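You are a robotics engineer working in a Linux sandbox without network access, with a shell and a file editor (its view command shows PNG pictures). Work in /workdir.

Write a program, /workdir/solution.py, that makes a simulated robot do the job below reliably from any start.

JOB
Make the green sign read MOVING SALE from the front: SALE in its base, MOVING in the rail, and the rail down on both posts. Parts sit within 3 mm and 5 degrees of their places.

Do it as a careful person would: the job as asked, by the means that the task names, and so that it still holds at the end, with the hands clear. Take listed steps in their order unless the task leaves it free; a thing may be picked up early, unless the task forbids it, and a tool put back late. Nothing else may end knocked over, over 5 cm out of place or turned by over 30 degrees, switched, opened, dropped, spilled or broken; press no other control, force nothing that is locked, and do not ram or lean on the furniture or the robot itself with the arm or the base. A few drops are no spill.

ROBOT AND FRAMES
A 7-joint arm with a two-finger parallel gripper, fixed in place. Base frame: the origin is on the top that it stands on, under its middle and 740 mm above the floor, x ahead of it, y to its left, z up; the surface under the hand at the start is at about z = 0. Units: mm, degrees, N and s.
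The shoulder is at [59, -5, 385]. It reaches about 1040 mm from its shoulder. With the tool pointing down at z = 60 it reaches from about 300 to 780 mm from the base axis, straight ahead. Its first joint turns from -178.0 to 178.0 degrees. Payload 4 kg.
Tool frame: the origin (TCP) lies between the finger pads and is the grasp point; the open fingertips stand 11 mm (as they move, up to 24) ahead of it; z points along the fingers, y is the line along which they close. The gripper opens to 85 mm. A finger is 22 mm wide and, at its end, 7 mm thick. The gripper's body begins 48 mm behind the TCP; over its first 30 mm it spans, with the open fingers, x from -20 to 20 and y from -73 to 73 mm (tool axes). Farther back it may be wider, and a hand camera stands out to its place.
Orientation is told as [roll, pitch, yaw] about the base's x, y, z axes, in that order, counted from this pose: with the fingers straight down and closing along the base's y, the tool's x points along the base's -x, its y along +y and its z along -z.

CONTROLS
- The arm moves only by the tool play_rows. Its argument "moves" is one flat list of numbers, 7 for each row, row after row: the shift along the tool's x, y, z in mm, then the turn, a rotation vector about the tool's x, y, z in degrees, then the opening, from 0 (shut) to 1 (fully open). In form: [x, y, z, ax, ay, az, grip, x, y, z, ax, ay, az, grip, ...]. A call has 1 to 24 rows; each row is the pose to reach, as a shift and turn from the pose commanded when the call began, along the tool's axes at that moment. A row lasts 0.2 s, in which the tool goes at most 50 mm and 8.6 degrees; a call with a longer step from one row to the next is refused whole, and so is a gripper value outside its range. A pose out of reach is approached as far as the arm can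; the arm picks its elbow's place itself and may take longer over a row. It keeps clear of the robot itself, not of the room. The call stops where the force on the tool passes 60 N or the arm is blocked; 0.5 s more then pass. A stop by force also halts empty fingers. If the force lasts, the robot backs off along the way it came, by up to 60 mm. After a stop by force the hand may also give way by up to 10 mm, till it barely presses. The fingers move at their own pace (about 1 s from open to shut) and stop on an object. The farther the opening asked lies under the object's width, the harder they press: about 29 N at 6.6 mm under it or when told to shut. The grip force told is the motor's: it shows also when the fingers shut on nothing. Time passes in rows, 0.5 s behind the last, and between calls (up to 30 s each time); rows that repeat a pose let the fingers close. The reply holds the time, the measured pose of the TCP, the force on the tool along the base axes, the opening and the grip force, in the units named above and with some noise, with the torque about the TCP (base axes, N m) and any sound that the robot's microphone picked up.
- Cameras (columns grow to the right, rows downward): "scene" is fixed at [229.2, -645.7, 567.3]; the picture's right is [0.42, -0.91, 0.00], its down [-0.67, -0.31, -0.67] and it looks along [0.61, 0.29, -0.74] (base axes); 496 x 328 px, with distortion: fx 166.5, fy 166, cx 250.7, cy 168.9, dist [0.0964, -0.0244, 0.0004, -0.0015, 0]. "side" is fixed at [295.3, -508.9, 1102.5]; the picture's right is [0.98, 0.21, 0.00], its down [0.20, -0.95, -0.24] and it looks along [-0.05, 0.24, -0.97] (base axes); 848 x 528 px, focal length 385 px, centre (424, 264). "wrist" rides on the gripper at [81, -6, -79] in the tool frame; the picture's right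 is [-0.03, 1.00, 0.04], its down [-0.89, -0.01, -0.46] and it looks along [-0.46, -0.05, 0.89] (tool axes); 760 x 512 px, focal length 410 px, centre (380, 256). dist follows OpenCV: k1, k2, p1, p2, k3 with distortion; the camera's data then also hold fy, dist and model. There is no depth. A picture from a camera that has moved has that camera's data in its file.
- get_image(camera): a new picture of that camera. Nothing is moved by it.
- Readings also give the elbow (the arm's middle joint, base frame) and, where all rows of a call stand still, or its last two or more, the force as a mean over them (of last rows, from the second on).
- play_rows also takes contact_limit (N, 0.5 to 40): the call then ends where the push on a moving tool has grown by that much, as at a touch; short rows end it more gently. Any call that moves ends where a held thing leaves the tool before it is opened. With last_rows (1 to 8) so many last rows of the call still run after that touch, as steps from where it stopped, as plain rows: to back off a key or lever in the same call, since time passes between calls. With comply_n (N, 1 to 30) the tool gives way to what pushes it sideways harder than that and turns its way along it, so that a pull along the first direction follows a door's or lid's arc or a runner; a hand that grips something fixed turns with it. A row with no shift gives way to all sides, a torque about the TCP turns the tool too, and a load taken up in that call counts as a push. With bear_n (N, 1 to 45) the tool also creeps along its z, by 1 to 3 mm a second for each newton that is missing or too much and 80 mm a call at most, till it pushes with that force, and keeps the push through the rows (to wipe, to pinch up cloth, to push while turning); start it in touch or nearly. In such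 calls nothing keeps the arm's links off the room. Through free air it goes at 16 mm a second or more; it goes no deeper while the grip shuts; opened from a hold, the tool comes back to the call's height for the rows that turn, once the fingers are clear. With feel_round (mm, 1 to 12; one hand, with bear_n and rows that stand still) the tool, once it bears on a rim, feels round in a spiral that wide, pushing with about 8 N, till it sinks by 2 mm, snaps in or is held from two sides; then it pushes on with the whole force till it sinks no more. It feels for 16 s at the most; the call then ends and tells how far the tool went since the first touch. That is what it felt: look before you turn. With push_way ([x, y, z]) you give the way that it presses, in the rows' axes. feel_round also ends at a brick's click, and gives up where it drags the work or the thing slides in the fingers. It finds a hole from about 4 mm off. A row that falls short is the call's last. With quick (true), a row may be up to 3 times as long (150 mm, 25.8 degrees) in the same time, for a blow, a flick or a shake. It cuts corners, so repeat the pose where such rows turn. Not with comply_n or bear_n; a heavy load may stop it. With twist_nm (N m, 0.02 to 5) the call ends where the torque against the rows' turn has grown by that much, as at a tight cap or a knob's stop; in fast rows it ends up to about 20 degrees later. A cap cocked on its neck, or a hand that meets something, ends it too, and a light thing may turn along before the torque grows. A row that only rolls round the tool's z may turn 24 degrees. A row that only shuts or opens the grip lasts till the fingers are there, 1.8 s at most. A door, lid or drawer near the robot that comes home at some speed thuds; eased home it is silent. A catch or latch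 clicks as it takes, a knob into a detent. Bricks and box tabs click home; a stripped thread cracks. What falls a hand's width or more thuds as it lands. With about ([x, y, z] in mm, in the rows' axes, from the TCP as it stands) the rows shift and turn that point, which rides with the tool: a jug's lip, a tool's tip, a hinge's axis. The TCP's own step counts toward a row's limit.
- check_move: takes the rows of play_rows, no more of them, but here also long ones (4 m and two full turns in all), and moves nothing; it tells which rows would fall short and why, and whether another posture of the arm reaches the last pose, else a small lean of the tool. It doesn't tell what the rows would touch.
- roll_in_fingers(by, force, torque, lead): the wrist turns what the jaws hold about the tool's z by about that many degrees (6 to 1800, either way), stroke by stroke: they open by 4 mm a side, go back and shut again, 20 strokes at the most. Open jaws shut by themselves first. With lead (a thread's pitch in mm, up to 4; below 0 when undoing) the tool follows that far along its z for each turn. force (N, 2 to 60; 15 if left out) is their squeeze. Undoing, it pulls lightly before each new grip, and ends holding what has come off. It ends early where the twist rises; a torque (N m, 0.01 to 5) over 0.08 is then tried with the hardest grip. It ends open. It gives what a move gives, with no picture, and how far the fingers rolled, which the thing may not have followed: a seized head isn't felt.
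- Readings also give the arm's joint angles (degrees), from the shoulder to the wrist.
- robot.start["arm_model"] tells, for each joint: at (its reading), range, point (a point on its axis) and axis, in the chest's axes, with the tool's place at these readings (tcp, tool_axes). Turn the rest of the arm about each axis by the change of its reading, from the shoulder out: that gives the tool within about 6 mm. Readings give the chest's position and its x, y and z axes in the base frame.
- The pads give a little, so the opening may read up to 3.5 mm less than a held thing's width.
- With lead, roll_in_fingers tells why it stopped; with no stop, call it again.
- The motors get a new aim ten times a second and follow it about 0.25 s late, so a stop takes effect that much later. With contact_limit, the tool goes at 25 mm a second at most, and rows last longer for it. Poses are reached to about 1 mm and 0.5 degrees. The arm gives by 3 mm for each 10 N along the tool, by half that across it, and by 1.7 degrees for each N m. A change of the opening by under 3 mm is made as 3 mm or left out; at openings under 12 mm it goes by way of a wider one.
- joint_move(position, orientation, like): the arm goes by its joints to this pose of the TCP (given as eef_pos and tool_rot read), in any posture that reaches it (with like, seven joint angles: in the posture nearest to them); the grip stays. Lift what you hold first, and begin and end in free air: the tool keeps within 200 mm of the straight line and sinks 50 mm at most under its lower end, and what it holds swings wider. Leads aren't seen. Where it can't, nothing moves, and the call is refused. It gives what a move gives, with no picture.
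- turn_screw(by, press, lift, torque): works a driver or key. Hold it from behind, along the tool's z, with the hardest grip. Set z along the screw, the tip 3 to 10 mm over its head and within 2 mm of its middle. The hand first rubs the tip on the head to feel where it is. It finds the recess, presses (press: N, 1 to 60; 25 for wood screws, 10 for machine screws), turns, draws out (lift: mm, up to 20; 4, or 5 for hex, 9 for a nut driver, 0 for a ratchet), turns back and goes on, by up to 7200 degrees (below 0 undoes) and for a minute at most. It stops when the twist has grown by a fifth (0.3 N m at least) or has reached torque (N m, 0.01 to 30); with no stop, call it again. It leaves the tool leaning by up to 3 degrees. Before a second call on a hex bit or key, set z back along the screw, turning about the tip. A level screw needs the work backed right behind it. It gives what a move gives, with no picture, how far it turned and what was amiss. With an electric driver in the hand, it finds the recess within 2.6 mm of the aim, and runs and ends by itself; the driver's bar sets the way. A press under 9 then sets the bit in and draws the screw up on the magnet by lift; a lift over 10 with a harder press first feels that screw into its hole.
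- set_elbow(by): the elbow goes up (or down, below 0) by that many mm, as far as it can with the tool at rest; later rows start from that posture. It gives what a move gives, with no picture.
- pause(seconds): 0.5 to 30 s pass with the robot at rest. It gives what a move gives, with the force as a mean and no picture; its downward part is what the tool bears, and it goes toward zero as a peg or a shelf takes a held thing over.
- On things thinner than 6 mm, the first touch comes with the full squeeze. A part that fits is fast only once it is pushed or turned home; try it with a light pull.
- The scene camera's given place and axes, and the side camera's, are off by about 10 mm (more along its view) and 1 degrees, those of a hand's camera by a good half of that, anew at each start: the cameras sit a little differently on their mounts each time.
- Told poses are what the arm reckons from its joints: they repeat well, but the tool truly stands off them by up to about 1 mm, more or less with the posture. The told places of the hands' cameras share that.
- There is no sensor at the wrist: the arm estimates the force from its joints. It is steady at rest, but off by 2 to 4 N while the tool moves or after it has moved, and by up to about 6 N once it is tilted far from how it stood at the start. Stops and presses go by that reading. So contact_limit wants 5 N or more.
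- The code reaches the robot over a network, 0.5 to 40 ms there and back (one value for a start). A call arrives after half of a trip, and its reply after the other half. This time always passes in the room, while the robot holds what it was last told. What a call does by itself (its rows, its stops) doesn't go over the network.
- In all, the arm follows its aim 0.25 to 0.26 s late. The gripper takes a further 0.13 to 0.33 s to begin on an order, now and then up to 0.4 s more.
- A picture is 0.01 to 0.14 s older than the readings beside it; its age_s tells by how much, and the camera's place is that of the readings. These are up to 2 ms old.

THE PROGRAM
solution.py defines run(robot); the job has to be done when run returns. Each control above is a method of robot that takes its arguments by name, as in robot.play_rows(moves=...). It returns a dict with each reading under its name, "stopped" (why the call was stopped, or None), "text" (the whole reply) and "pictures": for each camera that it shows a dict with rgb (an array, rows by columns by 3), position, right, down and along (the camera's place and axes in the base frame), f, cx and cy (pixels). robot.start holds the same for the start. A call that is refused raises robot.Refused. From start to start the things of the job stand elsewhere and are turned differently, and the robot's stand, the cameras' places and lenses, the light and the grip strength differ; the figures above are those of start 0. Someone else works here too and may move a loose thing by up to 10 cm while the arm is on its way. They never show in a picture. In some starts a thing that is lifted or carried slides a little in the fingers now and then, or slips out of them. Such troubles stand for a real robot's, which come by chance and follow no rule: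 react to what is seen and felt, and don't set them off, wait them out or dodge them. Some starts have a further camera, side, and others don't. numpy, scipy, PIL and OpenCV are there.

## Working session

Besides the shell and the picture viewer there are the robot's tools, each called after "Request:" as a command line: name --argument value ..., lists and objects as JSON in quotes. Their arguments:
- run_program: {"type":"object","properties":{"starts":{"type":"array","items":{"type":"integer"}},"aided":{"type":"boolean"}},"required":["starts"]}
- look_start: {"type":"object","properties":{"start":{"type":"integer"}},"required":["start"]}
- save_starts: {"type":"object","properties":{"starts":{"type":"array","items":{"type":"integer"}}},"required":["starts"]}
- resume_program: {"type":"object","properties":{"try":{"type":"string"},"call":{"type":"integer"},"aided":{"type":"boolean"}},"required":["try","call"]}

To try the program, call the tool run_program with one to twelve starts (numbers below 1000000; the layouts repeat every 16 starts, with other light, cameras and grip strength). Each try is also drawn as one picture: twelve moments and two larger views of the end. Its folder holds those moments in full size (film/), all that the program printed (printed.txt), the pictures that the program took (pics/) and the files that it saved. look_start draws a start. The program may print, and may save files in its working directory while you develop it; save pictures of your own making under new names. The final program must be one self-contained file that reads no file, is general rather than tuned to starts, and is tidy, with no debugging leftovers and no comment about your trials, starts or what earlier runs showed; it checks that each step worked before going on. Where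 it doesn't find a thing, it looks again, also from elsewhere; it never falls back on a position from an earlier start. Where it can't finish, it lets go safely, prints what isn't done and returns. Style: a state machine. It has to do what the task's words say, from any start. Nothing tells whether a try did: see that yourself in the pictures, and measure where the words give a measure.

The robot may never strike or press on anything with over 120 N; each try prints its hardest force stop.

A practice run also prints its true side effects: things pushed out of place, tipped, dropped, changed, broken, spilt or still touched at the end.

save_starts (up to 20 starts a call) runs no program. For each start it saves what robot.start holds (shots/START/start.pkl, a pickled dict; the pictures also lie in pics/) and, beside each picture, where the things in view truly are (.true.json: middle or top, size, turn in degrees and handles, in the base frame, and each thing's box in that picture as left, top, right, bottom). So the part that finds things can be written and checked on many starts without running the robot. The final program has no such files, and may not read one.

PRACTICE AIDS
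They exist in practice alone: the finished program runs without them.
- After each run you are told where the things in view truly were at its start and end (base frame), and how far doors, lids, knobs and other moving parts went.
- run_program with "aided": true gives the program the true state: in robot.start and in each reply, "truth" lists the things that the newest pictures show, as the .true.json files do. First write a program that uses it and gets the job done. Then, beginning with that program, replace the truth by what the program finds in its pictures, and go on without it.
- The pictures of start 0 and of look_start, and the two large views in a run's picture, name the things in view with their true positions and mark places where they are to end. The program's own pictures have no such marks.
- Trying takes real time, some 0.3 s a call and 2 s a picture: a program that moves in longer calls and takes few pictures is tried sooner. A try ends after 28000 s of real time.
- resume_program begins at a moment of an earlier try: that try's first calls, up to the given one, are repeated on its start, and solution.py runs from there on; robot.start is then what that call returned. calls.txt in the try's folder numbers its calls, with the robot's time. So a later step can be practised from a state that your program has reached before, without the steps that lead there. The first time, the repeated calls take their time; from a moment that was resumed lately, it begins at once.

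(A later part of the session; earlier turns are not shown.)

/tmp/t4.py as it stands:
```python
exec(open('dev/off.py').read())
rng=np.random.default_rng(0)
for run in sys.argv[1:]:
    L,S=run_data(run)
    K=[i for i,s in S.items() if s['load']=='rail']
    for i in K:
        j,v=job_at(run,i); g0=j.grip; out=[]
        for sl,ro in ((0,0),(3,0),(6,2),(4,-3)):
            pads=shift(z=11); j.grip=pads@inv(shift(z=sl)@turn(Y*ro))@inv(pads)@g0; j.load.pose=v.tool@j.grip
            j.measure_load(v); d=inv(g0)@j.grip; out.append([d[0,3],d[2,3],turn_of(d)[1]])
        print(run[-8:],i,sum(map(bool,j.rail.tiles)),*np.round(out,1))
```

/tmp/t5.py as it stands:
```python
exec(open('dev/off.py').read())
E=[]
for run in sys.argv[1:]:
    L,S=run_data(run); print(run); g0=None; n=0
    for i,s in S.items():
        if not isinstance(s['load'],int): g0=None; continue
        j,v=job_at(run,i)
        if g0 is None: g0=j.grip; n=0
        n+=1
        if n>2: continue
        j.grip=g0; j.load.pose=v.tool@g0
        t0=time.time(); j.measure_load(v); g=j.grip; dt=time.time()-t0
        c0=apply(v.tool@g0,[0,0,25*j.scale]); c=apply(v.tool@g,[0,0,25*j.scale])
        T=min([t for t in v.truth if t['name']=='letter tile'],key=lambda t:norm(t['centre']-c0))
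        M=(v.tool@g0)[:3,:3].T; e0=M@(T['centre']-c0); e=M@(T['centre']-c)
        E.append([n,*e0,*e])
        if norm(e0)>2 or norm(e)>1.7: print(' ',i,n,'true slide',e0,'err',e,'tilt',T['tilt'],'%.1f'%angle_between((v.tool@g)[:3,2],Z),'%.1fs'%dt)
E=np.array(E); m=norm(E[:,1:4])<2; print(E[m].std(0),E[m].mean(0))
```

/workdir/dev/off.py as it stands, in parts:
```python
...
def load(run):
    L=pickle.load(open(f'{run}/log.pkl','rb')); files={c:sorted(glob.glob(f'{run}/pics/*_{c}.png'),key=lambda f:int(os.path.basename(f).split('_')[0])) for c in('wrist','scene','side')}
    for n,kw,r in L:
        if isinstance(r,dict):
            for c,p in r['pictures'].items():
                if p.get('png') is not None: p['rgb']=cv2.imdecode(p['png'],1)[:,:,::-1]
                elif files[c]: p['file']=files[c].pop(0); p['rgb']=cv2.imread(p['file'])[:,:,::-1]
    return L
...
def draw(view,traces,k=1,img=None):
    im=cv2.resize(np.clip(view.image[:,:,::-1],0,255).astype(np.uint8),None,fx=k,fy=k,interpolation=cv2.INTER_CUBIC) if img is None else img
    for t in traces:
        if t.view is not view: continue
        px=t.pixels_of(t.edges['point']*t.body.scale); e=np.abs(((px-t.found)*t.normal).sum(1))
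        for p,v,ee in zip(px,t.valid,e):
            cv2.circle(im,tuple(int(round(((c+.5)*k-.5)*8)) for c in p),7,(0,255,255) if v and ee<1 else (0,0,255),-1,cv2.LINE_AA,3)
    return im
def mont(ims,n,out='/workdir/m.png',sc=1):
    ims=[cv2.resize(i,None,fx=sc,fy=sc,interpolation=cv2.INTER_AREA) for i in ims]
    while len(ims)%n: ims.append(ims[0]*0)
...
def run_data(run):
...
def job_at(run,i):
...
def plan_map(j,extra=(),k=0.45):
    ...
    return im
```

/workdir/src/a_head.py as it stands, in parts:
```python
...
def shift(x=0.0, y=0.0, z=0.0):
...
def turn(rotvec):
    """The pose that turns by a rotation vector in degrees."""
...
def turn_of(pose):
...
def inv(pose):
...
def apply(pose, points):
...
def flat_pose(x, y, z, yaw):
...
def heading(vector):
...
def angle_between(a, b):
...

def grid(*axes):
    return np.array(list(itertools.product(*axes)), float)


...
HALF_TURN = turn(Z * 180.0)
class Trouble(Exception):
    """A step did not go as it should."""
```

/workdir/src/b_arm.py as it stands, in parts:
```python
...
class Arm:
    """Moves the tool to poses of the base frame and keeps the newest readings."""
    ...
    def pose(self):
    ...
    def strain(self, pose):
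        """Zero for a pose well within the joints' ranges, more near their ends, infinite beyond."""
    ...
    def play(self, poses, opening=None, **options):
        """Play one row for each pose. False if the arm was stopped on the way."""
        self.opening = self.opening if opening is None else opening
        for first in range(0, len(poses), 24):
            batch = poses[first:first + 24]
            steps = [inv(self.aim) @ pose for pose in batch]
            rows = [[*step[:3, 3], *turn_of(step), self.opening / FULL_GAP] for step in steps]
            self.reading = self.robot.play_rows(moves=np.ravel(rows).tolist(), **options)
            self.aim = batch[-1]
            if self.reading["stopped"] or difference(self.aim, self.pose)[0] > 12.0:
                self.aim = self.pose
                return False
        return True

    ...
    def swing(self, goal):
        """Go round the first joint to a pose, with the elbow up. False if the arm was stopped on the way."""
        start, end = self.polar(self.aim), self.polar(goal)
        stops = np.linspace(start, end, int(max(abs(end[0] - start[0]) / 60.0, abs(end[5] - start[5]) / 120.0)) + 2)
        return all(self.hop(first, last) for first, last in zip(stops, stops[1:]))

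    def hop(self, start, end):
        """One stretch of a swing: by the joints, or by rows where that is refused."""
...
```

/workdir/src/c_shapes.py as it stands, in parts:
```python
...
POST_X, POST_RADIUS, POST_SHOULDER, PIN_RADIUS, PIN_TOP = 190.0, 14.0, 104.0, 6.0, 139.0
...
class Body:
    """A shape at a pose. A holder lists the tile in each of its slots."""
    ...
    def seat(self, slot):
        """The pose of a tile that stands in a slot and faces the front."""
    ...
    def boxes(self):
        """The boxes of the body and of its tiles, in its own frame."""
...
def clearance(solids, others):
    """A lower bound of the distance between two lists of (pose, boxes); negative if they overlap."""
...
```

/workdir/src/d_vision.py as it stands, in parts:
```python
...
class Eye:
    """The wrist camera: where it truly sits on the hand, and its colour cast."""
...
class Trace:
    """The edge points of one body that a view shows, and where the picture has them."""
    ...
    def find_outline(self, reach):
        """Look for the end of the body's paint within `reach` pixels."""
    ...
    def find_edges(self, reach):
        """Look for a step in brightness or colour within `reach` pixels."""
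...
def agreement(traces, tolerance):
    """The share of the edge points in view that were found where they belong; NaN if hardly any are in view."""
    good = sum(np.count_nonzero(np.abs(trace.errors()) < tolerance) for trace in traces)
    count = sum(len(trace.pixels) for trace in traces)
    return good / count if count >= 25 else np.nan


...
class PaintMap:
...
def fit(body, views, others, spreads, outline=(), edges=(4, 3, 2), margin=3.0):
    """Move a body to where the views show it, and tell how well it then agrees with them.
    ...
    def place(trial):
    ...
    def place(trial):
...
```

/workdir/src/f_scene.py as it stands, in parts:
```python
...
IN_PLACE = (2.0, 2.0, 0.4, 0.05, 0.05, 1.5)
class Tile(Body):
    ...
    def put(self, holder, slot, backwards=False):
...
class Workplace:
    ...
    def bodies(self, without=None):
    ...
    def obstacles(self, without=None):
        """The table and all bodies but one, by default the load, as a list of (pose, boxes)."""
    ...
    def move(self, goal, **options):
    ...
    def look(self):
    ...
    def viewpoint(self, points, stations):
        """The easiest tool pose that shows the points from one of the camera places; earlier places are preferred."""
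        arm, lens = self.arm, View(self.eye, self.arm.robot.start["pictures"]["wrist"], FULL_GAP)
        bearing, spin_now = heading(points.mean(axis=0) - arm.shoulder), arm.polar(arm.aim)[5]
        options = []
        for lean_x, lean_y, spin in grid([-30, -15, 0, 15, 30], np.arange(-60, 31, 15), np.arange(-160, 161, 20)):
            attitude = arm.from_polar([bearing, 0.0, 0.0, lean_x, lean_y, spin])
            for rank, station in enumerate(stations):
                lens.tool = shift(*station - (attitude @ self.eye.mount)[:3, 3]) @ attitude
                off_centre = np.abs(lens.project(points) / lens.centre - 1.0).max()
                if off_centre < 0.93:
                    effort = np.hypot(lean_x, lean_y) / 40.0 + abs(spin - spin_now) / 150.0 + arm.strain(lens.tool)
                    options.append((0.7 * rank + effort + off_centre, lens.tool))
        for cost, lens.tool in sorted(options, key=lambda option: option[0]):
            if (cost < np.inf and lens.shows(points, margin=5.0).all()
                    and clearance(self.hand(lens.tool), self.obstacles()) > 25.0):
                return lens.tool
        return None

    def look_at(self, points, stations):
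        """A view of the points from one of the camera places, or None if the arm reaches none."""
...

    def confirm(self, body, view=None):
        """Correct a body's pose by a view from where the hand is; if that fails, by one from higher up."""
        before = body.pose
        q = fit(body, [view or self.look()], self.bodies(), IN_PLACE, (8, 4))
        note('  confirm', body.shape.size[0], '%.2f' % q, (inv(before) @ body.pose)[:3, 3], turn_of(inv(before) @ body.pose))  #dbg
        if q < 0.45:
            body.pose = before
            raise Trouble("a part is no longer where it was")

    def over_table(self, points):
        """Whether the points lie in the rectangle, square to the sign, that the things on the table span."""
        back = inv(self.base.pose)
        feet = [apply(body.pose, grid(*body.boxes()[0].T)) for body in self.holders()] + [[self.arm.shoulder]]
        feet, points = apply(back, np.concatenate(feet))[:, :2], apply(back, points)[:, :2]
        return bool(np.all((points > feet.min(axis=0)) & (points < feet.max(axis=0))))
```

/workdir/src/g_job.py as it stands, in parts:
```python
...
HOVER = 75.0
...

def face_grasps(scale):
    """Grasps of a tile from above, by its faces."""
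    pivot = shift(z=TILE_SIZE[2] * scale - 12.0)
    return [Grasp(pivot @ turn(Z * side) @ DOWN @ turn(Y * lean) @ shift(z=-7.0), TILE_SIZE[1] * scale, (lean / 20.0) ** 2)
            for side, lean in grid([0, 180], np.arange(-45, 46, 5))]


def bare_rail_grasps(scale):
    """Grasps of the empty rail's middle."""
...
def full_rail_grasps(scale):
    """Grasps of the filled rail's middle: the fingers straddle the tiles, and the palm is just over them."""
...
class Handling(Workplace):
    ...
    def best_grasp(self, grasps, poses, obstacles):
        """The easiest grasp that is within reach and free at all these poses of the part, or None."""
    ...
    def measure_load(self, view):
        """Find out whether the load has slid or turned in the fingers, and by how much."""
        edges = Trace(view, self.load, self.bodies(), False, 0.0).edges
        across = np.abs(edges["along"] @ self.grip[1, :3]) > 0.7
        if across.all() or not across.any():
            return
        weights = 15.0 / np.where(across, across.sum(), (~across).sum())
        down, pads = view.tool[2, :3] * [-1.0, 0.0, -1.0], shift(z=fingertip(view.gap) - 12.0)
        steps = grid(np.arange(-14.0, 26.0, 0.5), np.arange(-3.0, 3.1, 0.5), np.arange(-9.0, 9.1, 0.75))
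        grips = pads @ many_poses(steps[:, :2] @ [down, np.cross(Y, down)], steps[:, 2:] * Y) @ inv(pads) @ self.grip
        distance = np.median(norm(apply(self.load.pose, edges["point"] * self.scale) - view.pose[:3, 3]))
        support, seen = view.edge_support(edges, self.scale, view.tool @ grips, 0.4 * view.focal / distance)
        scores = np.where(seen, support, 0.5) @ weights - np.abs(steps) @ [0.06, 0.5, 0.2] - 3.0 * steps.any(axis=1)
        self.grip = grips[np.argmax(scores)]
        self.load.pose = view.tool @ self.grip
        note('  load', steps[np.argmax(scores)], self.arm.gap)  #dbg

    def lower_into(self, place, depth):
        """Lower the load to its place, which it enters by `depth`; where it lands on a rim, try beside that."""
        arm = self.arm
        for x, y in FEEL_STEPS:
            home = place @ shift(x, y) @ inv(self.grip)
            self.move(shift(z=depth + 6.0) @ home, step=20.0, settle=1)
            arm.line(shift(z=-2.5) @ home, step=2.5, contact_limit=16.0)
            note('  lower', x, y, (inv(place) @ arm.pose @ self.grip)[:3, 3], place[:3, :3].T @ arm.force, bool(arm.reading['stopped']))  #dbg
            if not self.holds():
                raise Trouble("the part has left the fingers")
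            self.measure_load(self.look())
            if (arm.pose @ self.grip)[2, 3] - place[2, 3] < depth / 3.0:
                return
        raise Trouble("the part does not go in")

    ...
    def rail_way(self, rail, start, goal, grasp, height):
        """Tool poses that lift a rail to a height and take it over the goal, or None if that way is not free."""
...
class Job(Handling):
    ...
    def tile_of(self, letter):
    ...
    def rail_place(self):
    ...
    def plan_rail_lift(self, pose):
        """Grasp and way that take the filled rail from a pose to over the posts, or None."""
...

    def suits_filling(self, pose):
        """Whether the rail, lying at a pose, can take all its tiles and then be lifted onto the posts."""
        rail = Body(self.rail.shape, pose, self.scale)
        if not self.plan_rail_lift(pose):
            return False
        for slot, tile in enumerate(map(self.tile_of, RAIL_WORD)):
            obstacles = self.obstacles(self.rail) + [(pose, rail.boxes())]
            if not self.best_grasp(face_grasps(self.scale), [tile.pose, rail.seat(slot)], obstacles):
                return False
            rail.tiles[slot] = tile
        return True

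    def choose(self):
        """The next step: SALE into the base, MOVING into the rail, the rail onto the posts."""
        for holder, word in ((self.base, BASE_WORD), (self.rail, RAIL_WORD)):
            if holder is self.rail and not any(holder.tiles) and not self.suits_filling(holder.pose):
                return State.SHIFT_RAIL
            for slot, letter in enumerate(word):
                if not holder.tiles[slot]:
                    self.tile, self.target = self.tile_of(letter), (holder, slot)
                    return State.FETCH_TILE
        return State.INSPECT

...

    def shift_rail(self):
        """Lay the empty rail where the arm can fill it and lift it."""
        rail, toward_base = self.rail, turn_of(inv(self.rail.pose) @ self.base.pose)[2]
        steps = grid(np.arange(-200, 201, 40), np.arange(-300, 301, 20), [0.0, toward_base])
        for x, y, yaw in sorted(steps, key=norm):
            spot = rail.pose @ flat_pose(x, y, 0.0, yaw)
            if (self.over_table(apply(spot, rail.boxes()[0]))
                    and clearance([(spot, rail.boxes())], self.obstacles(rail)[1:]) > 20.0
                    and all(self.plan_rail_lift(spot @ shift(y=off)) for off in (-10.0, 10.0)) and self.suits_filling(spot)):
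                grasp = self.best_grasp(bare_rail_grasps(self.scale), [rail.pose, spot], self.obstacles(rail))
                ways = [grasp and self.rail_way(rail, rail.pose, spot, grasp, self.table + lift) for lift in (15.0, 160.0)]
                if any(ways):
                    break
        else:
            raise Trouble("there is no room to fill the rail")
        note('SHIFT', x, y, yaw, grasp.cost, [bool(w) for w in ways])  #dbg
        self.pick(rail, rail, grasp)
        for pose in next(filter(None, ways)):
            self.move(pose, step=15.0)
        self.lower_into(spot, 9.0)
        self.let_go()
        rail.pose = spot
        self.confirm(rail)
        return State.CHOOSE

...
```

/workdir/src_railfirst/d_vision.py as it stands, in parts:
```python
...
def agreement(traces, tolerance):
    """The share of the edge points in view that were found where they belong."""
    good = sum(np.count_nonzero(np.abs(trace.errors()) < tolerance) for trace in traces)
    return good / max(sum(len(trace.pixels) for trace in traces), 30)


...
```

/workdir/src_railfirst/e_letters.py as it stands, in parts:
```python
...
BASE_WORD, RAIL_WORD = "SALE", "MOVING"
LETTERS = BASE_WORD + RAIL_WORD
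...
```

View /workdir/m.png

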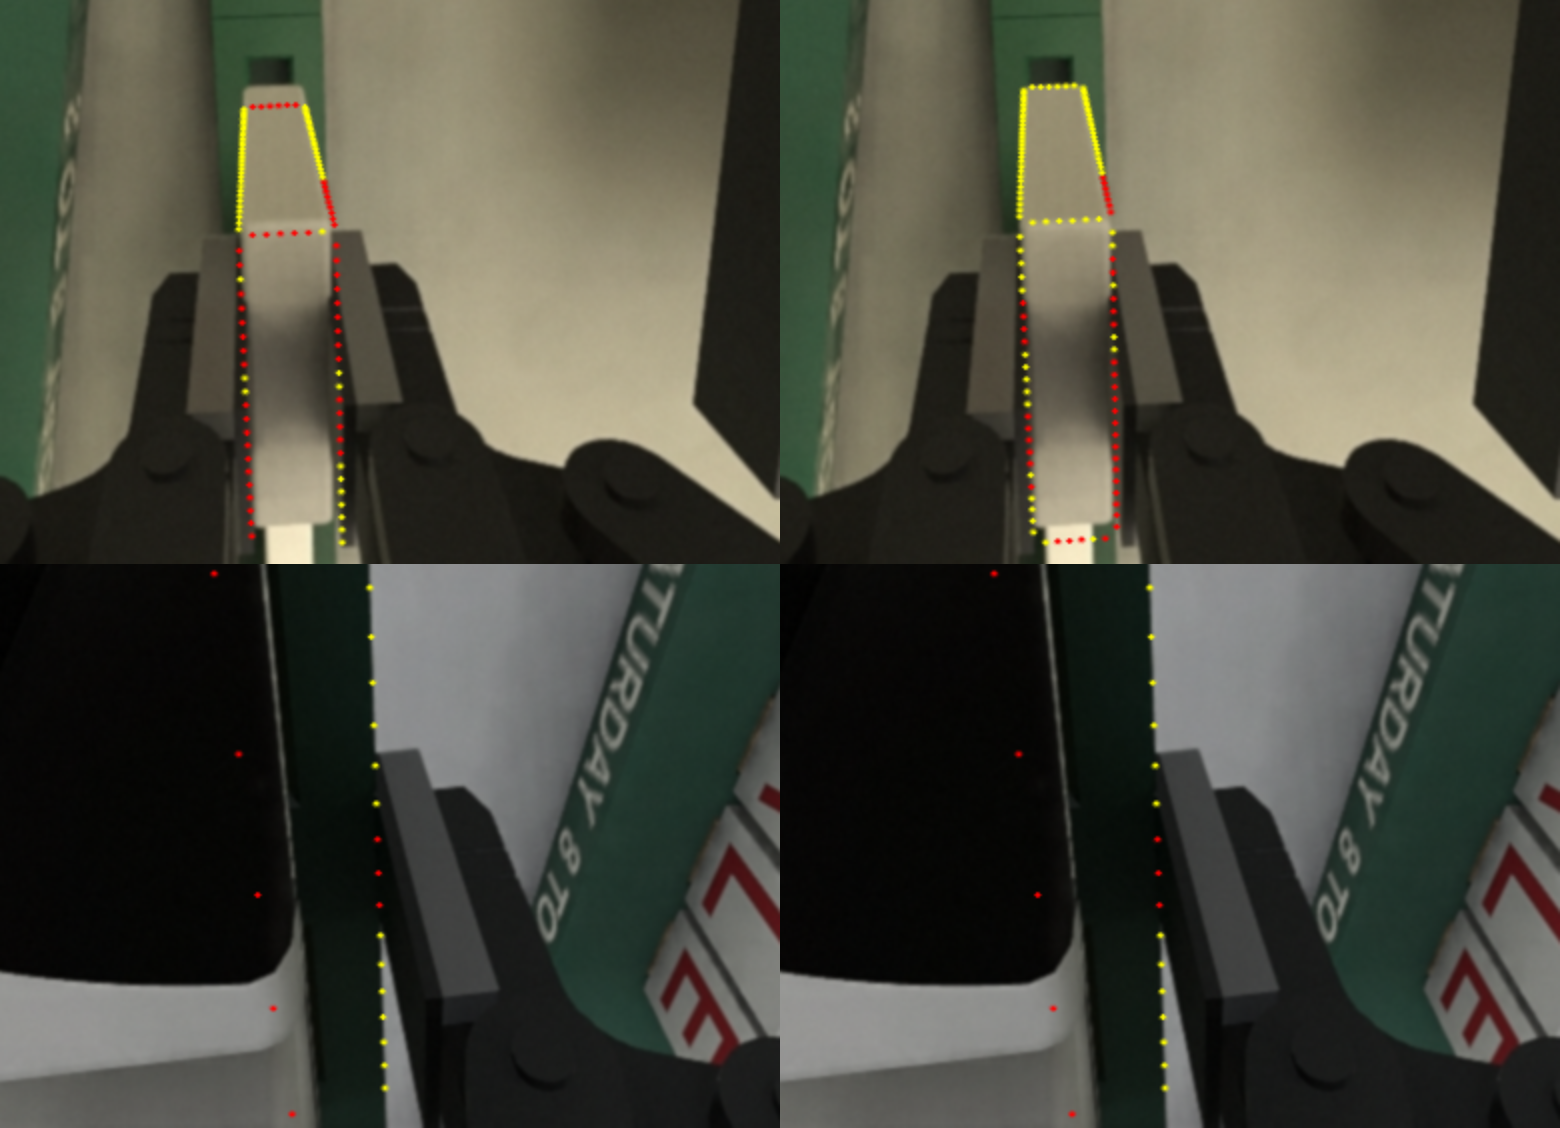

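```bash
cd /workdir && python3 - <<'E'
p='src/g_job.py'; s=open(p).read()
s=s.replace('''        edges = Trace(view, self.load, self.bodies(), False, 0.0).edges
        across''','''        self.load.pose = shift(z=-12.0) @ view.tool @ self.grip
        edges = Trace(view, self.load, (), False, 0.0).edges
        self.load.pose = view.tool @ self.grip
        across''')
s=s.replace("place[2, 3] < depth / 3.0:","place[2, 3] < depth / 2.0:").replace("self.lower_into(spot, 9.0)","self.lower_into(spot, 8.0)")
open(p,'w').write(s)
E
python3 /tmp/t4.py runs/014_start{0,5,9,11,12,15}; python3 /tmp/t5.py runs/014_start{15,20,22,0,5} runs/013_start2; grep -h front runs/014*/notes.txt
```

```text
4_start0 288 6 [0. 0. 0.] [-0. -0.  0.] [ 0.1 -0.5 -0.2] [-0.  0.  0.]
4_start0 291 6 [0. 0. 0.] [0.  0.5 0. ] [-1.1  0.5  0.5] [ 0.3 -1.5 -0.7]
4_start5 280 6 [ 0.5 -0.5  0. ] [-0.  3.  0.] [ 0.6  6.  -2. ] [-1.1  4.   3. ]
4_start5 283 6 [-0.5 -0.   0. ] [-0.  3.  0.] [ 0.6  6.  -2. ] [-1.1  4.   3. ]
4_start9 145 0 [ 0.  0. -0.] [-0.3  0.4 -0. ] [-0.6  0.3  0.2] [-0.  -0.1 -0. ]
4_start9 302 6 [-0. -0.  0.] [ 0. -0.  0.] [ 0.7  0.5 -0.5] [ 0.  0. -0.]
4_start9 305 6 [-0. -0.  0.] [0. 0. 0.] [ 0.7  0.5 -0.5] [ 0.  0. -0.]
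_start11 147 0 [ 0.  0. -0.] [-0.2  0.5 -0. ] [-0.6  1.   0.2] [-0.3  0.5 -0. ]
_start11 303 6 [0. 0. 0.] [ 0.6  2.5 -1.5] [ 1.7  2.5 -2. ] [ 0.6  2.5 -1.5]
_start11 306 6 [0. 0. 0.] [ 0.3  1.  -0.7] [ 0.2  0.5 -0.5] [ 0.3  1.  -0.7]
_start12 304 6 [ 0.  0. -0.] [ 0.  0. -0.] [ 0.6  0.5 -0.5] [-0.2 -2.   0.7]
_start12 307 6 [ 0.  0. -0.] [ 0.  -0.5 -0. ] [-0.  -1.   0.2] [ 0.  -0.5 -0. ]
_start15 143 0 [0. 0. 0.] [-0.2 -0.6  0.7] [-0.8 -0.1  1. ] [-0.4 -0.1  0.7]
_start15 297 6 [ 0.5 -0.  -0. ] [ 0.5 -0.  -0. ] [ 1.1  0.5 -0.5] [ 0.5 -0.  -0. ]
_start15 300 6 [ 0. -0. -0.] [ 0.8  1.5 -0.7] [ 1.4  2.  -1.2] [ 0.8  1.5 -0.7]
runs/014_start15
  57 1 true slide [ 0.1   1.35 -5.78] err [-0.64  1.33  0.23] tilt 0 0.8 0.6s
  60 2 true slide [-0.49  0.66 -6.28] err [-1.65  0.65  0.24] tilt 1 1.4 0.5s
  78 1 true slide [-1.69  0.95  0.15] err [-1.69  0.95  0.15] tilt 0 0.2 0.5s
  81 2 true slide [-1.64  0.44 -0.19] err [-1.64  0.44 -0.19] tilt 0 0.0 0.5s
  99 1 true slide [ 0.22  0.5  -3.7 ] err [-0.52  0.51 -1.18] tilt 1 0.6 0.4s
  102 2 true slide [ 0.75  0.63 -3.81] err [ 0.96  0.63 -0.77] tilt 0 0.4 0.4s
  122 1 true slide [-1.57  0.96  0.41] err [-1.57  0.96  0.41] tilt 0 0.4 0.7s
  125 2 true slide [-1.47  1.15  0.43] err [-1.47  1.15  0.43] tilt 0 0.0 0.5s
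  203 1 true slide [-1.26  0.89 -1.63] err [-1.01  0.88  0.87] tilt 2 0.8 0.4s
  206 2 true slide [-1.36  0.53 -1.97] err [2.69 0.5  4.23] tilt 4 5.1 0.4s
  229 2 true slide [-1.43  1.16 -0.23] err [-1.43  1.16 -0.23] tilt 0 0.1 0.5s
  249 1 true slide [-1.16  1.13 -3.17] err [-1.65  1.13  0.34] tilt 2 1.6 0.4s
  252 2 true slide [-0.95  1.18 -3.34] err [-0.7   1.18 -0.35] tilt 0 0.8 0.4s
  273 1 true slide [ 0.03  0.95 -9.01] err [-0.16  0.93  1.54] tilt 4 3.7 0.5s
  276 2 true slide [ 0.21  1.87 -9.93] err [-0.28  1.87 -6.42] tilt 0 3.3 0.7s
runs/014_start20
  99 1 true slide [ 0.08 -0.05 -4.72] err [-0.92 -0.06 -0.18] tilt 2 1.3 0.5s
  102 2 true slide [ 0.13  0.24 -4.64] err [ 0.11  0.23 -0.62] tilt 5 3.9 0.6s
  141 1 true slide [-0.71 -0.3  -4.58] err [-1.48 -0.29  0.92] tilt 0 0.8 0.5s
  144 2 true slide [-0.67  0.09 -4.29] err [-0.93  0.09  0.71] tilt 0 0.5 0.5s
  226 1 true slide [ 0.4  -0.46 -6.56] err [ 0.41 -0.44 -0.56] tilt 1 0.1 0.5s
  229 2 true slide [ 0.68 -0.25 -5.82] err [ 0.5  -0.24  0.18] tilt 1 1.8 0.7s
  268 1 true slide [ 0.78 -0.03 -4.85] err [ 1.03 -0.04  0.14] tilt 2 0.6 0.5s
  271 2 true slide [ 0.62  0.72 -5.  ] err [ 0.83  0.71 -0.53] tilt 5 5.1 0.5s
runs/014_start22
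  59 1 true slide [  0.79  -0.02 -15.77] err [-0.68  0.01  1.27] tilt 3 3.1 0.7s
  62 2 true slide [ -0.65  -0.22 -15.94] err [-1.1  -0.18  1.07] tilt 0 0.3 0.5s
runs/014_start0
runs/014_start5
  80 1 true slide [ 1.9  -0.27 -0.43] err [ 1.65 -0.26 -2.4 ] tilt 0 0.8 0.4s
  83 2 true slide [ 1.71  0.   -0.36] err [ 1.71  0.   -0.36] tilt 0 0.1 0.4s
runs/013_start2
  128 2 true slide [-1.5  -0.04  1.28] err [-1.5  -0.04  1.28] tilt 0 0.3 0.4s
  164 1 true slide [-0.41  0.18 -0.58] err [-0.66  0.17  1.92] tilt 0 0.7 0.5s
  167 2 true slide [-1.05  0.44 -0.37] err [-1.29  0.44  2.13] tilt 1 0.3 0.4s
  184 1 true slide [ 0.71  0.4  -1.51] err [0.95 0.4  1.48] tilt 0 0.9 0.5s
  187 2 true slide [ 1.1   0.34 -1.48] err [1.36 0.34 1.51] tilt 0 0.5 0.4s
  206 1 true slide [  1.1    0.15 -11.51] err [-0.13  0.11  0.94] tilt 5 3.7 0.4s
  238 2 true slide [-1.34  0.11 -9.85] err [ -1.75   0.12 -10.99] tilt 45 40.4 0.4s
[0.5  0.81 0.44 0.63 0.82 0.44 0.77] [ 1.5   0.14  0.1  -0.1   0.14  0.1   0.03]
26 front 0.889 [0.   0.53] 0.987 0.196 [ 89.73  -3.58 -87.9 ] 409.6
25 front 0.896 [0.   0.53] 0.983 -6.763 [ 72.02  -0.85 -71.88] 384.1
26 front 0.906 [0.   0.53] 0.994 -2.18 [ 87.29  -7.51 -86.78] 368.5
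26 front 0.905 [0.   0.54] 0.934 -7.377 [ 82.05  -5.63 -77.81] 357.4
26 front 0.914 [0.   0.52] 0.986 -3.93 [ 84.48  -0.11 -85.35] 435.7
28 front 0.89 [0.   0.53] 0.922 -8.145 [ 86.02  -0.49 -85.17] 395.9
26 front 0.902 [0.   0.52] 0.956 -2.523 [ 78.59  -3.   -81.05] 400.3
27 front 0.891 [0.   0.53] 0.96 -4.831 [ 86.2   -0.11 -77.82] 370.1
26 front 0.887 [0.   0.52] 0.995 -6.403 [ 77.84   0.91 -72.32] 408.9
26 front 0.905 [0.   0.53] 0.949 -1.329 [ 89.47  -7.45 -81.02] 408.7
25 front 0.9 [0.   0.52] 0.983 -2.886 [ 77.12   6.18 -59.59] 412.1
27 front 0.912 [0.   0.53] 0.954 -3.624 [ 79.96  -1.73 -83.2 ] 425.9
```

```bash
cd /workdir && cat > /tmp/t7.py <<'E'
exec(open('dev/off.py').read())
M=[]
for k in range(60):
    class R: start=pickle.load(open(f'shots/{k}/start.pkl','rb'))
    e=Eye(Arm(R)); M.append([*e.mount[:3,3],angle_between(e.mount[:3,2],Z),R.start['pictures']['wrist']['f']])
M=np.array(M); print(M.min(0),M.max(0),M.mean(0),M.std(0)); print(np.sort(M[:,2])[-10:],np.argsort(M[:,2])[-10:])
E
python3 /tmp/t7.py
```

```text
[ 76.57  -6.9  -80.    20.57 356.4 ] [ 88.1    6.46 -69.    30.35 450.2 ] [ 83.01  -0.62 -76.36  25.58 404.24] [ 2.66  3.33  2.28  3.05 27.47]
[-73.8 -73.8 -73.7 -73.6 -73.6 -73.2 -73.1 -73.  -72.9 -69. ] [31 34  5 28 22  9 26 35 10 33]
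```

```bash
cd /workdir && python3 - <<'E'
p='src/g_job.py'; s=open(p).read()
s=s.replace('''            self.measure_load(self.look())
            if (arm.pose @ self.grip)[2, 3] - place[2, 3] < depth / 2.0:
                return
''','''            if (arm.pose @ self.grip)[2, 3] - place[2, 3] < depth / 2.0:
                return
            self.move(shift(z=HOVER) @ home, step=15.0)
            self.measure_load(self.look())
''')
open(p,'w').write(s)
E
cat > /tmp/t8.py <<'E'
exec(open('dev/off.py').read())
ims=[]
for run,i in [('runs/014_start11',315)]:
    j,v=job_at(run,i)
    t=Trace(v,j.base,j.bodies(),False).find_edges(3); t2=Trace(v,j.rail,j.bodies(),False).find_edges(3); ims.append(draw(v,[t,t2]))
    t=Trace(v,j.base,j.bodies(),True).find_outline(8); ims.append(draw(v,[t]))
    p=j.base.pose
    for o,e in (((8,4),(4,3,2)),((),(4,3,2)),((),(8,5,3,2))):
        j.base.pose=p; print(fit(j.base,[v],j.bodies(),IN_PLACE,o,e),(inv(p)@j.base.pose)[:3,3])
mont(ims,2)
E
python3 /tmp/t8.py
```

```text
0.2710843373493976 [1.16 5.97 0.03]
0.7294117647058823 [-0.96  0.22  0.  ]
0.7470588235294118 [-0.95  0.22 -0.  ]
```

View /workdir/m.png

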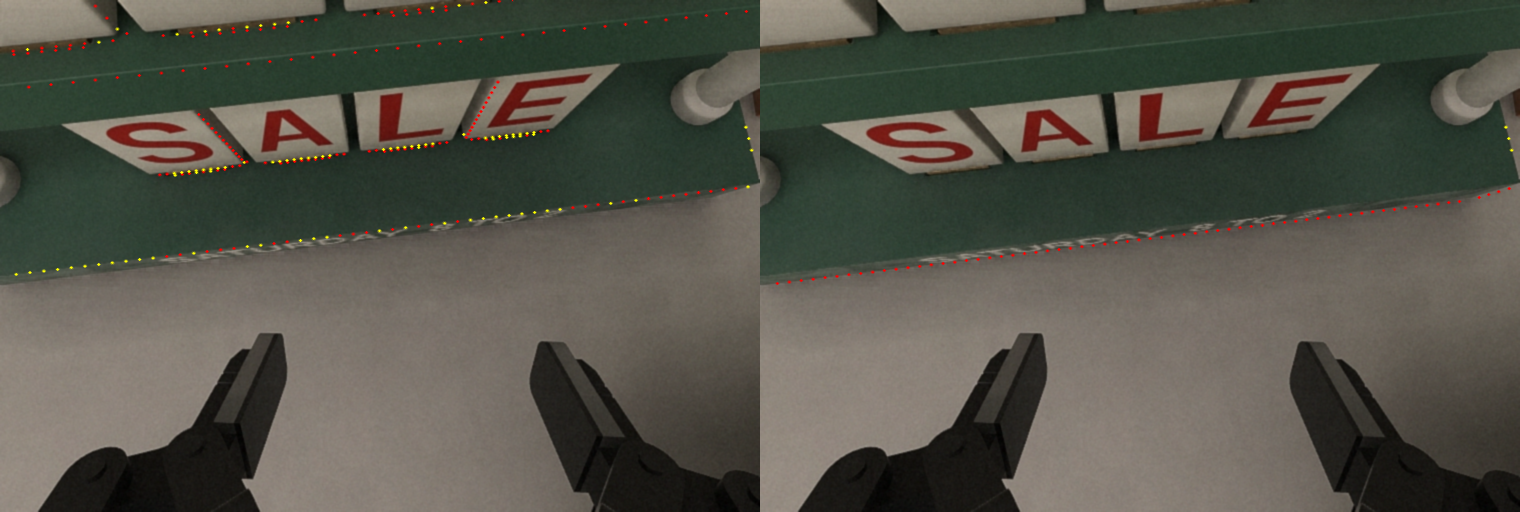

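```bash
cd /workdir && grep -c "confirm.*nan" runs/014*/notes.txt | grep -v ":0"; grep -h confirm runs/014*/notes.txt | awk '{print $3,$4}' | sort -k2 -n | head -12 | tr '\n' ';'
python3 - <<'E'
p='src/f_scene.py'; s=open(p).read()
a=s.index("    def confirm"); b=s.index("    def over_table")
s=s[:a]+'''    def refit(self, body, views):
        """Correct a body's pose a little, and tell how well it then agrees with the views."""
        before, fits = body.pose, []
        for outline in ((), (8, 4)):
            body.pose = before
            fits.append((fit(body, views, self.bodies(), IN_PLACE, outline), body.pose))
        quality, body.pose = max(fits, key=first)
        note('  refit', body.shape.size[0], '%.2f %.2f' % (fits[0][0], fits[1][0]), (inv(before) @ body.pose)[:3, 3], turn_of(inv(before) @ body.pose))  #dbg
        return quality

    def confirm(self, body, view=None):
        if self.refit(body, [view or self.look()]) < 0.45:
            raise Trouble("a part is no longer where it was")

    def look_round(self, spot, radius, count):
        """Views from several sides of a round patch of the table."""
        middle, views = np.array([*spot[:2], self.table + 15.0]), []
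        ring = np.array([turn(Z * angle)[:3, 0] for angle in range(0, 360, 45)])
        for angle in heading(spot) + (np.arange(count) + 0.5) * 360.0 / count:
            stations = [middle + apply(turn(Z * (angle + aside)), [out, 0.0, 170.0 + 1.3 * radius + up])
                        for out, up in ((120, 0), (80, 0), (40, 40)) for aside in (0, 25, -25)]
            views.append(self.look_at(middle + radius * ring, stations))
        return [view for view in views if view]

'''+s[b:]
s=s.replace("key=lambda option: option[0]","key=first")
open(p,'w').write(s)
p='src/a_head.py'; s=open(p).read()
s=s.replace('''def grid(*axes):''','''def first(items):
    return items[0]


def grid(*axes):''')
open(p,'w').write(s)
p='src/b_arm.py'; s=open(p).read()
s=s.replace('''        for first in range(0, len(poses), 24):
            batch = poses[first:first + 24]''','''        for index in range(0, len(poses), 24):
            batch = poses[index:index + 24]''').replace("all(self.hop(first, last) for first, last in zip(stops, stops[1:]))","all(self.hop(*stretch) for stretch in zip(stops, stops[1:]))")
open(p,'w').write(s)
p='src/d_vision.py'; s=open(p).read()
s=s.replace('''where they belong; NaN if hardly any are in view."""''','''where they belong."""''').replace('''    count = sum(len(trace.pixels) for trace in traces)
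    return good / count if count >= 25 else np.nan''','''    return good / max(25, sum(len(trace.pixels) for trace in traces))''')
open(p,'w').write(s)
E
cat > /tmp/t9.py <<'E'
exec(open('dev/off.py').read())
class Stop(Exception): pass
def note(*a): print('   ',*a)
ims=[]
for run in sys.argv[1:]:
    L,S=run_data(run)
    K=[i for i,s in S.items() if s['tiles'] and s['tiles'][0][0]]
    j,v=job_at(run,K[0])
    for k,l in enumerate(BASE_WORD):
        t=j.tile_of(l); t.pose=t.pose; t.put(j.base,k)
    print(run,j.suits_filling(j.rail.pose))
    def pick(*a): raise Stop
    j.pick=pick; t0=time.time()
    try: j.shift_rail()
    except (Stop,Trouble) as e: print('   ',repr(e),round(time.time()-t0,1))
E
python3 /tmp/t9.py runs/014_start{1,3,9,11,13,14,15} runs/013_start{2,4,6,7,10}
```

```text
430.0 0.27;430.0 0.55;198.0 0.59;430.0 0.59;430.0 0.62;430.0 0.67;430.0 0.68;430.0 0.68;430.0 0.70;430.0 0.71;430.0 0.72;430.0 0.73;runs/014_start1 False
    Trouble('there is no room to fill the rail') 1.0
runs/014_start3 False
    SHIFT -120.0 -20.0 0.0 1.0568413812075983 [True, True]
    Stop() 0.2
runs/014_start9 False
    SHIFT -40.0 60.0 0.0 0.5957549501560602 [True, True]
    Stop() 0.2
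runs/014_start11 False
    SHIFT -40.0 80.0 0.0 0.2286935334637679 [True, False]
    Stop() 0.5
runs/014_start13 False
    Trouble('there is no room to fill the rail') 1.0
runs/014_start14 False
    SHIFT -160.0 -40.0 0.0 0.7207632304857471 [True, True]
    Stop() 0.6
runs/014_start15 False
    SHIFT 0.0 20.0 0.0 0.2543802531548666 [True, True]
    Stop() 0.1
runs/013_start2 False
    SHIFT 40.0 0.0 0.0 0.30631365118013165 [True, True]
    Stop() 0.2
runs/013_start4 False
    SHIFT -80.0 -300.0 -179.63137855596437 0.5685222128237716 [False, True]
    Stop() 2.6
runs/013_start6 False
    Trouble('there is no room to fill the rail') 2.7
runs/013_start7 False
    SHIFT 120.0 100.0 0.0 0.2645132149902125 [True, True]
    Stop() 0.5
runs/013_start10 False
    SHIFT -40.0 -100.0 0.0 0.2863897611325071 [True, True]
    Stop() 0.4
```

```bash
cd /workdir && cat > /tmp/t10.py <<'E'
exec(open('dev/off.py').read())
ims=[]
def leans(j,pose,obs):
    out=[]
    for g in face_grasps(j.scale):
        if j.best_grasp([g],[pose],obs): out.append(int(round(np.degrees(np.arcsin(g.pose[0,2])))))
    return (min(out),max(out),len(out)) if out else None
for run in sys.argv[1:]:
    L,S=run_data(run)
    K=[i for i,s in S.items() if s['tiles'] and s['tiles'][0][0]]
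    j,v=job_at(run,K[0])
    if j.rail.pose[:3, 0] @ j.base.pose[:3, 0] < 0: j.rail.pose = j.rail.pose @ HALF_TURN
    print(run,[(l,leans(j,j.tile_of(l).pose,j.obstacles())) for l in LETTERS])
    print('   base',[leans(j,j.base.seat(k),j.obstacles()) for k in range(4)],'rail',[leans(j,j.rail.seat(k),j.obstacles()) for k in range(6)])
    print('   place',[j.arm.strain(j.rail_place()@g.pose) for g in full_rail_grasps(j.scale)],[j.arm.strain(j.rail.pose@g.pose) for g in full_rail_grasps(j.scale)])
    ims.append(plan_map(j))
mont(ims,3)
E
python3 /tmp/t10.py runs/014_start{1,13} runs/013_start6
```

```text
runs/014_start1 [('S', (-45, 45, 36)), ('A', (-15, 45, 26)), ('L', (-30, 45, 31)), ('E', (5, 45, 10)), ('M', (-30, 45, 31)), ('O', (-40, 45, 36)), ('V', (-45, -20, 7)), ('I', (-45, 40, 33)), ('N', (-45, 45, 32)), ('G', (-5, 45, 18))]
   base [(-20, 35, 18), (-45, 40, 24), (-35, 45, 31), (-35, 45, 27)] rail [(-5, 35, 18), (0, 45, 16), (5, 45, 9), (10, 45, 9), (20, 45, 7), (35, 45, 3)]
   place [0.0, 0.0] [inf, inf]
runs/014_start13 [('S', (-45, 45, 36)), ('A', (-5, 45, 22)), ('L', (-10, 25, 10)), ('E', (-45, 45, 14)), ('M', (-15, 45, 26)), ('O', (-25, 20, 12)), ('V', (-25, 45, 9)), ('I', (-30, 45, 31)), ('N', (-45, 45, 34)), ('G', (-45, -10, 12))]
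   base [(-15, 35, 16), (-15, 40, 21), (-10, 45, 24), (-5, 45, 22)] rail [(-5, 45, 22), (0, 45, 20), (20, 45, 8), None, None, None]
   place [0.0, 0.0] [inf, inf]
runs/013_start6 [('S', (-45, 45, 36)), ('A', (-15, 30, 20)), ('L', (-20, 25, 20)), ('E', (5, 45, 9)), ('M', (-25, 25, 22)), ('O', (-30, 20, 22)), ('V', (15, 40, 7)), ('I', (-45, 45, 34)), ('N', (-45, 45, 34)), ('G', (0, 35, 14))]
   base [(-20, 35, 18), (-45, 40, 27), (-35, 45, 31), (-35, 45, 26)] rail [(-5, 45, 22), (0, 45, 20), (5, 45, 18), (10, 45, 9), (20, 45, 7), (30, 45, 4)]
   place [0.0, 0.0] [inf, inf]
```

View /workdir/m.png

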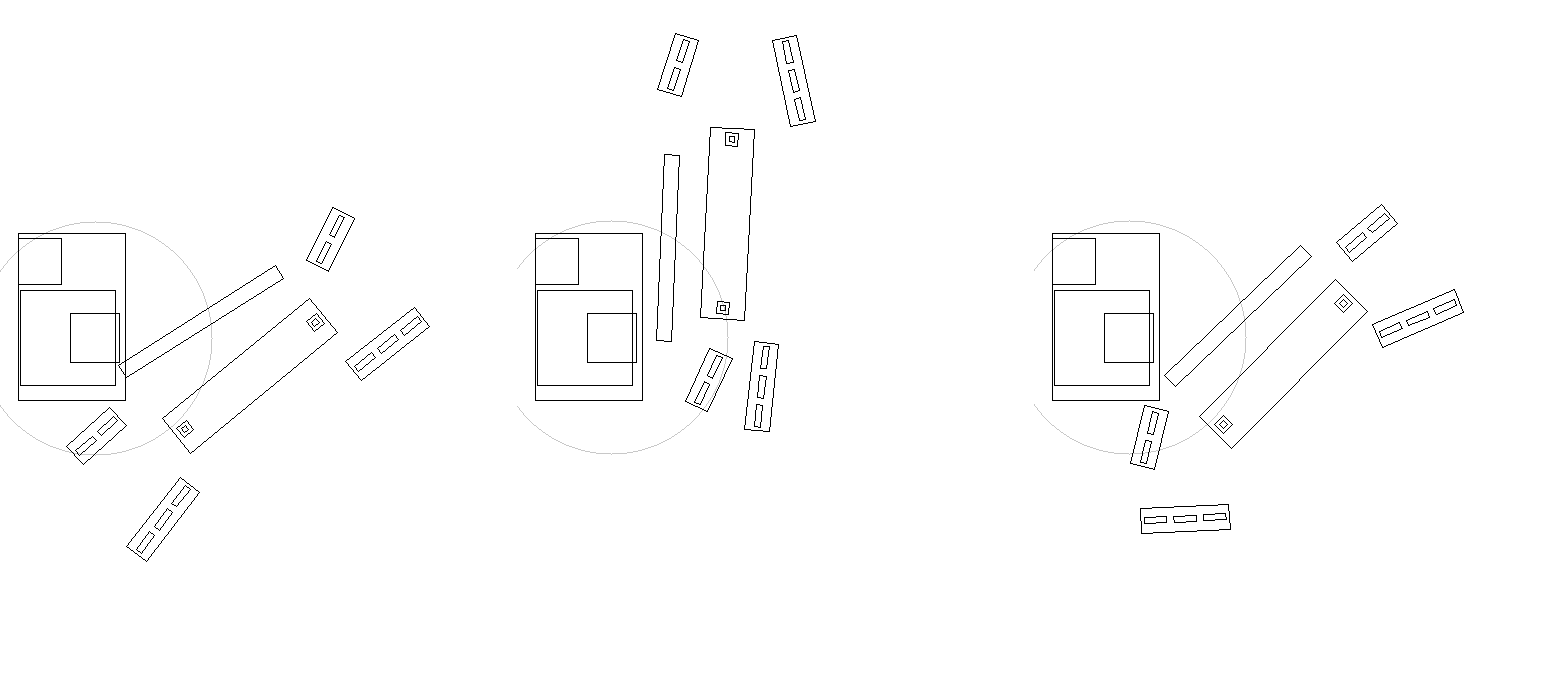

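```bash
cd /workdir && python3 - <<'E'
p='src/g_job.py'; s=open(p).read()
a=s.index("    def suits_filling"); b=s.index("    def choose")
s=s[:a]+'''    def suits_filling(self, pose):
        """Whether the rail, lying at a pose, can take all its tiles and then be lifted onto the posts."""
        seats = map(Body(self.rail.shape, pose, self.scale).seat, range(len(RAIL_WORD)))
        grasps, obstacles = face_grasps(self.scale, 20), self.obstacles(self.rail)
        return self.plan_rail_lift(pose) and all(self.best_grasp(grasps, [seat], obstacles) for seat in seats)

'''+s[b:]
a=s.index("    def shift_rail"); b=s.index("        self.pick(rail, rail, grasp)")
s=s[:a]+'''    def plan_rail_shift(self):
        """The nearest spot where the rail can be filled, with the grasp and the way there."""
        rail, toward_base = self.rail, turn_of(inv(self.rail.pose) @ self.base.pose)[2]
        steps = sorted(grid(np.arange(-280, 281, 40), np.arange(-300, 301, 20), [0.0, toward_base]), key=norm)
        for lift, (x, y, yaw) in itertools.product((15.0, PIN_TOP + 25.0), steps):
            spot = rail.pose @ flat_pose(x, y, 0.0, yaw)
            if (self.over_table(apply(spot, rail.boxes()[0]))
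                    and clearance([(spot, rail.boxes())], self.obstacles(rail)[1:]) > 20.0
                    and all(self.suits_filling(spot @ shift(y=off)) for off in (-8.0, 8.0))):
                grasp = self.best_grasp(bare_rail_grasps(self.scale), [rail.pose, spot], self.obstacles(rail))
                way = grasp and self.rail_way(rail, rail.pose, spot, grasp, self.table + lift)
                if way:
                    note('SHIFT', x, y, yaw, grasp.cost, lift)  #dbg
                    return spot, grasp, way
        raise Trouble("there is no room to fill the rail")

    def shift_rail(self):
        """Lay the empty rail where the arm can fill it and lift it."""
        rail = self.rail
        spot, grasp, way = self.plan_rail_shift()
'''+s[b:]
s=s.replace("for pose in next(filter(None, ways)):","for pose in way:")
s=s.replace('''def face_grasps(scale):
    """Grasps of a tile from above, by its faces."""''','''def face_grasps(scale, most_lean=45):
    """Grasps of a tile from above, by its faces."""''').replace('''TILE_SIZE[1] * scale, (lean / 20.0) ** 2)
            for side, lean in grid([0, 180], np.arange(-45, 46, 5))]''','''TILE_SIZE[1] * scale, (lean / 20.0) ** 2)
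            for side, lean in grid([0, 180], np.arange(-most_lean, most_lean + 1, 5))]''')
open(p,'w').write(s)
E
cat > /tmp/t9.py <<'E'
exec(open('dev/off.py').read())
def note(*a): print('   ',*a)
ims=[]
for run in sys.argv[1:]:
    L,S=run_data(run)
    K=[i for i,s in S.items() if s['tiles'] and s['tiles'][0][0]]
    j,v=job_at(run,K[0])
    if j.rail.pose[:3, 0] @ j.base.pose[:3, 0] < 0: j.rail.pose = j.rail.pose @ HALF_TURN
    out=[]
    for k,l in enumerate(BASE_WORD):
        t=j.tile_of(l); g=j.best_grasp(face_grasps(j.scale),[t.pose,j.base.seat(k)],j.obstacles()); out.append(g and round(g.cost,1)); t.pose=t.pose; t.put(j.base,k)
    ok=bool(j.suits_filling(j.rail.pose)); print(run,ok); t0=time.time(); old=j.rail.pose
    if not ok:
        try: j.rail.pose=j.plan_rail_shift()[0]
        except Trouble as e: print(e)
    for k,l in enumerate(RAIL_WORD):
        t=j.tile_of(l); g=j.best_grasp(face_grasps(j.scale),[t.pose,j.rail.seat(k)],j.obstacles()); out.append(g and round(g.cost,1)); t.pose=t.pose; t.put(j.rail,k)
    print('   ',*out,'%.1fs'%(time.time()-t0)); ims.append(plan_map(j,[(old,j.rail.boxes()[:1])],0.3))
mont(ims,6,sc=.75)
E
python3 /tmp/t9.py runs/014_start{0,1,3,5,9,11,12,13,14,15,20,22} runs/013_start{2,4,6,7,10}
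```

```text
runs/014_start0 True
    0.5 0.0 2.0 0.1 0.9 3.4 0.1 1.1 0.0 0.1 0.1s
runs/014_start1 False
    SHIFT -120.0 -40.0 6.864552001645667 1.01033922975197 15.0
    0.0 0.0 0.1 1.2 0.0 0.0 None 0.2 0.6 1.4 0.2s
runs/014_start3 False
    SHIFT -120.0 0.0 8.810167341969116 1.0568413812075983 15.0
    0.1 0.1 0.4 3.1 0.0 0.0 4.5 0.2 0.5 1.3 0.2s
runs/014_start5 True
    0.1 0.3 0.0 2.5 0.0 0.0 3.6 0.0 0.7 1.1 0.1s
runs/014_start9 False
    SHIFT -40.0 60.0 0.0 0.5957549501560602 15.0
    0.1 0.4 0.9 1.6 0.0 0.0 1.7 0.2 0.7 1.5 0.2s
runs/014_start11 False
    SHIFT -40.0 100.0 0.0 0.2286935334637679 15.0
    0.0 0.1 0.2 2.0 0.1 0.0 3.5 0.1 0.1 1.4 0.5s
runs/014_start12 True
    0.7 0.0 1.8 0.0 1.5 1.7 0.6 2.3 0.1 0.0 0.1s
runs/014_start13 False
there is no room to fill the rail
    0.1 0.0 0.1 3.1 0.1 0.8 None None None None 2.0s
runs/014_start14 False
    SHIFT -160.0 -40.0 0.0 0.7207632304857471 15.0
    0.1 0.3 0.8 4.5 0.0 0.4 1.8 0.1 0.1 0.6 0.4s
runs/014_start15 False
    SHIFT 0.0 20.0 0.0 0.2543802531548666 15.0
    0.0 0.0 0.1 1.3 0.1 0.0 2.6 0.2 0.7 3.1 0.2s
runs/014_start20 False
    SHIFT 80.0 -40.0 0.0 0.5702937477330629 15.0
    0.3 0.1 3.0 0.0 1.7 None 0.2 1.5 0.5 0.0 0.2s
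runs/014_start22 False
    SHIFT -120.0 0.0 1.4645923945153672 0.9858918323787208 15.0
    0.0 0.1 0.1 0.7 0.1 0.2 2.0 0.1 0.4 1.2 0.2s
runs/013_start2 False
    SHIFT -40.0 0.0 0.0 0.30631365118013165 15.0
    0.0 0.0 0.0 1.0 0.0 0.7 1.6 0.2 0.6 1.2 0.2s
runs/013_start4 False
    SHIFT 80.0 -40.0 0.0 0.5685222128237714 15.0
    0.3 0.1 3.0 0.0 1.7 None 0.2 1.5 0.5 0.0 0.2s
runs/013_start6 False
    SHIFT -120.0 0.0 1.4852029784570135 0.9410368791593542 15.0
    0.0 0.1 0.1 0.7 0.1 0.2 2.0 0.1 0.4 1.2 0.2s
runs/013_start7 False
    SHIFT -40.0 -20.0 7.22132121436618 0.2645132149902125 15.0
    0.0 0.1 0.0 1.3 0.2 0.0 2.4 0.1 0.6 1.5 0.2s
runs/013_start10 False
    SHIFT 40.0 0.0 -6.34528316926656 0.2863897611325071 15.0
    0.6 0.0 None 0.0 1.3 None 0.1 None 0.1 0.0 0.2s
```

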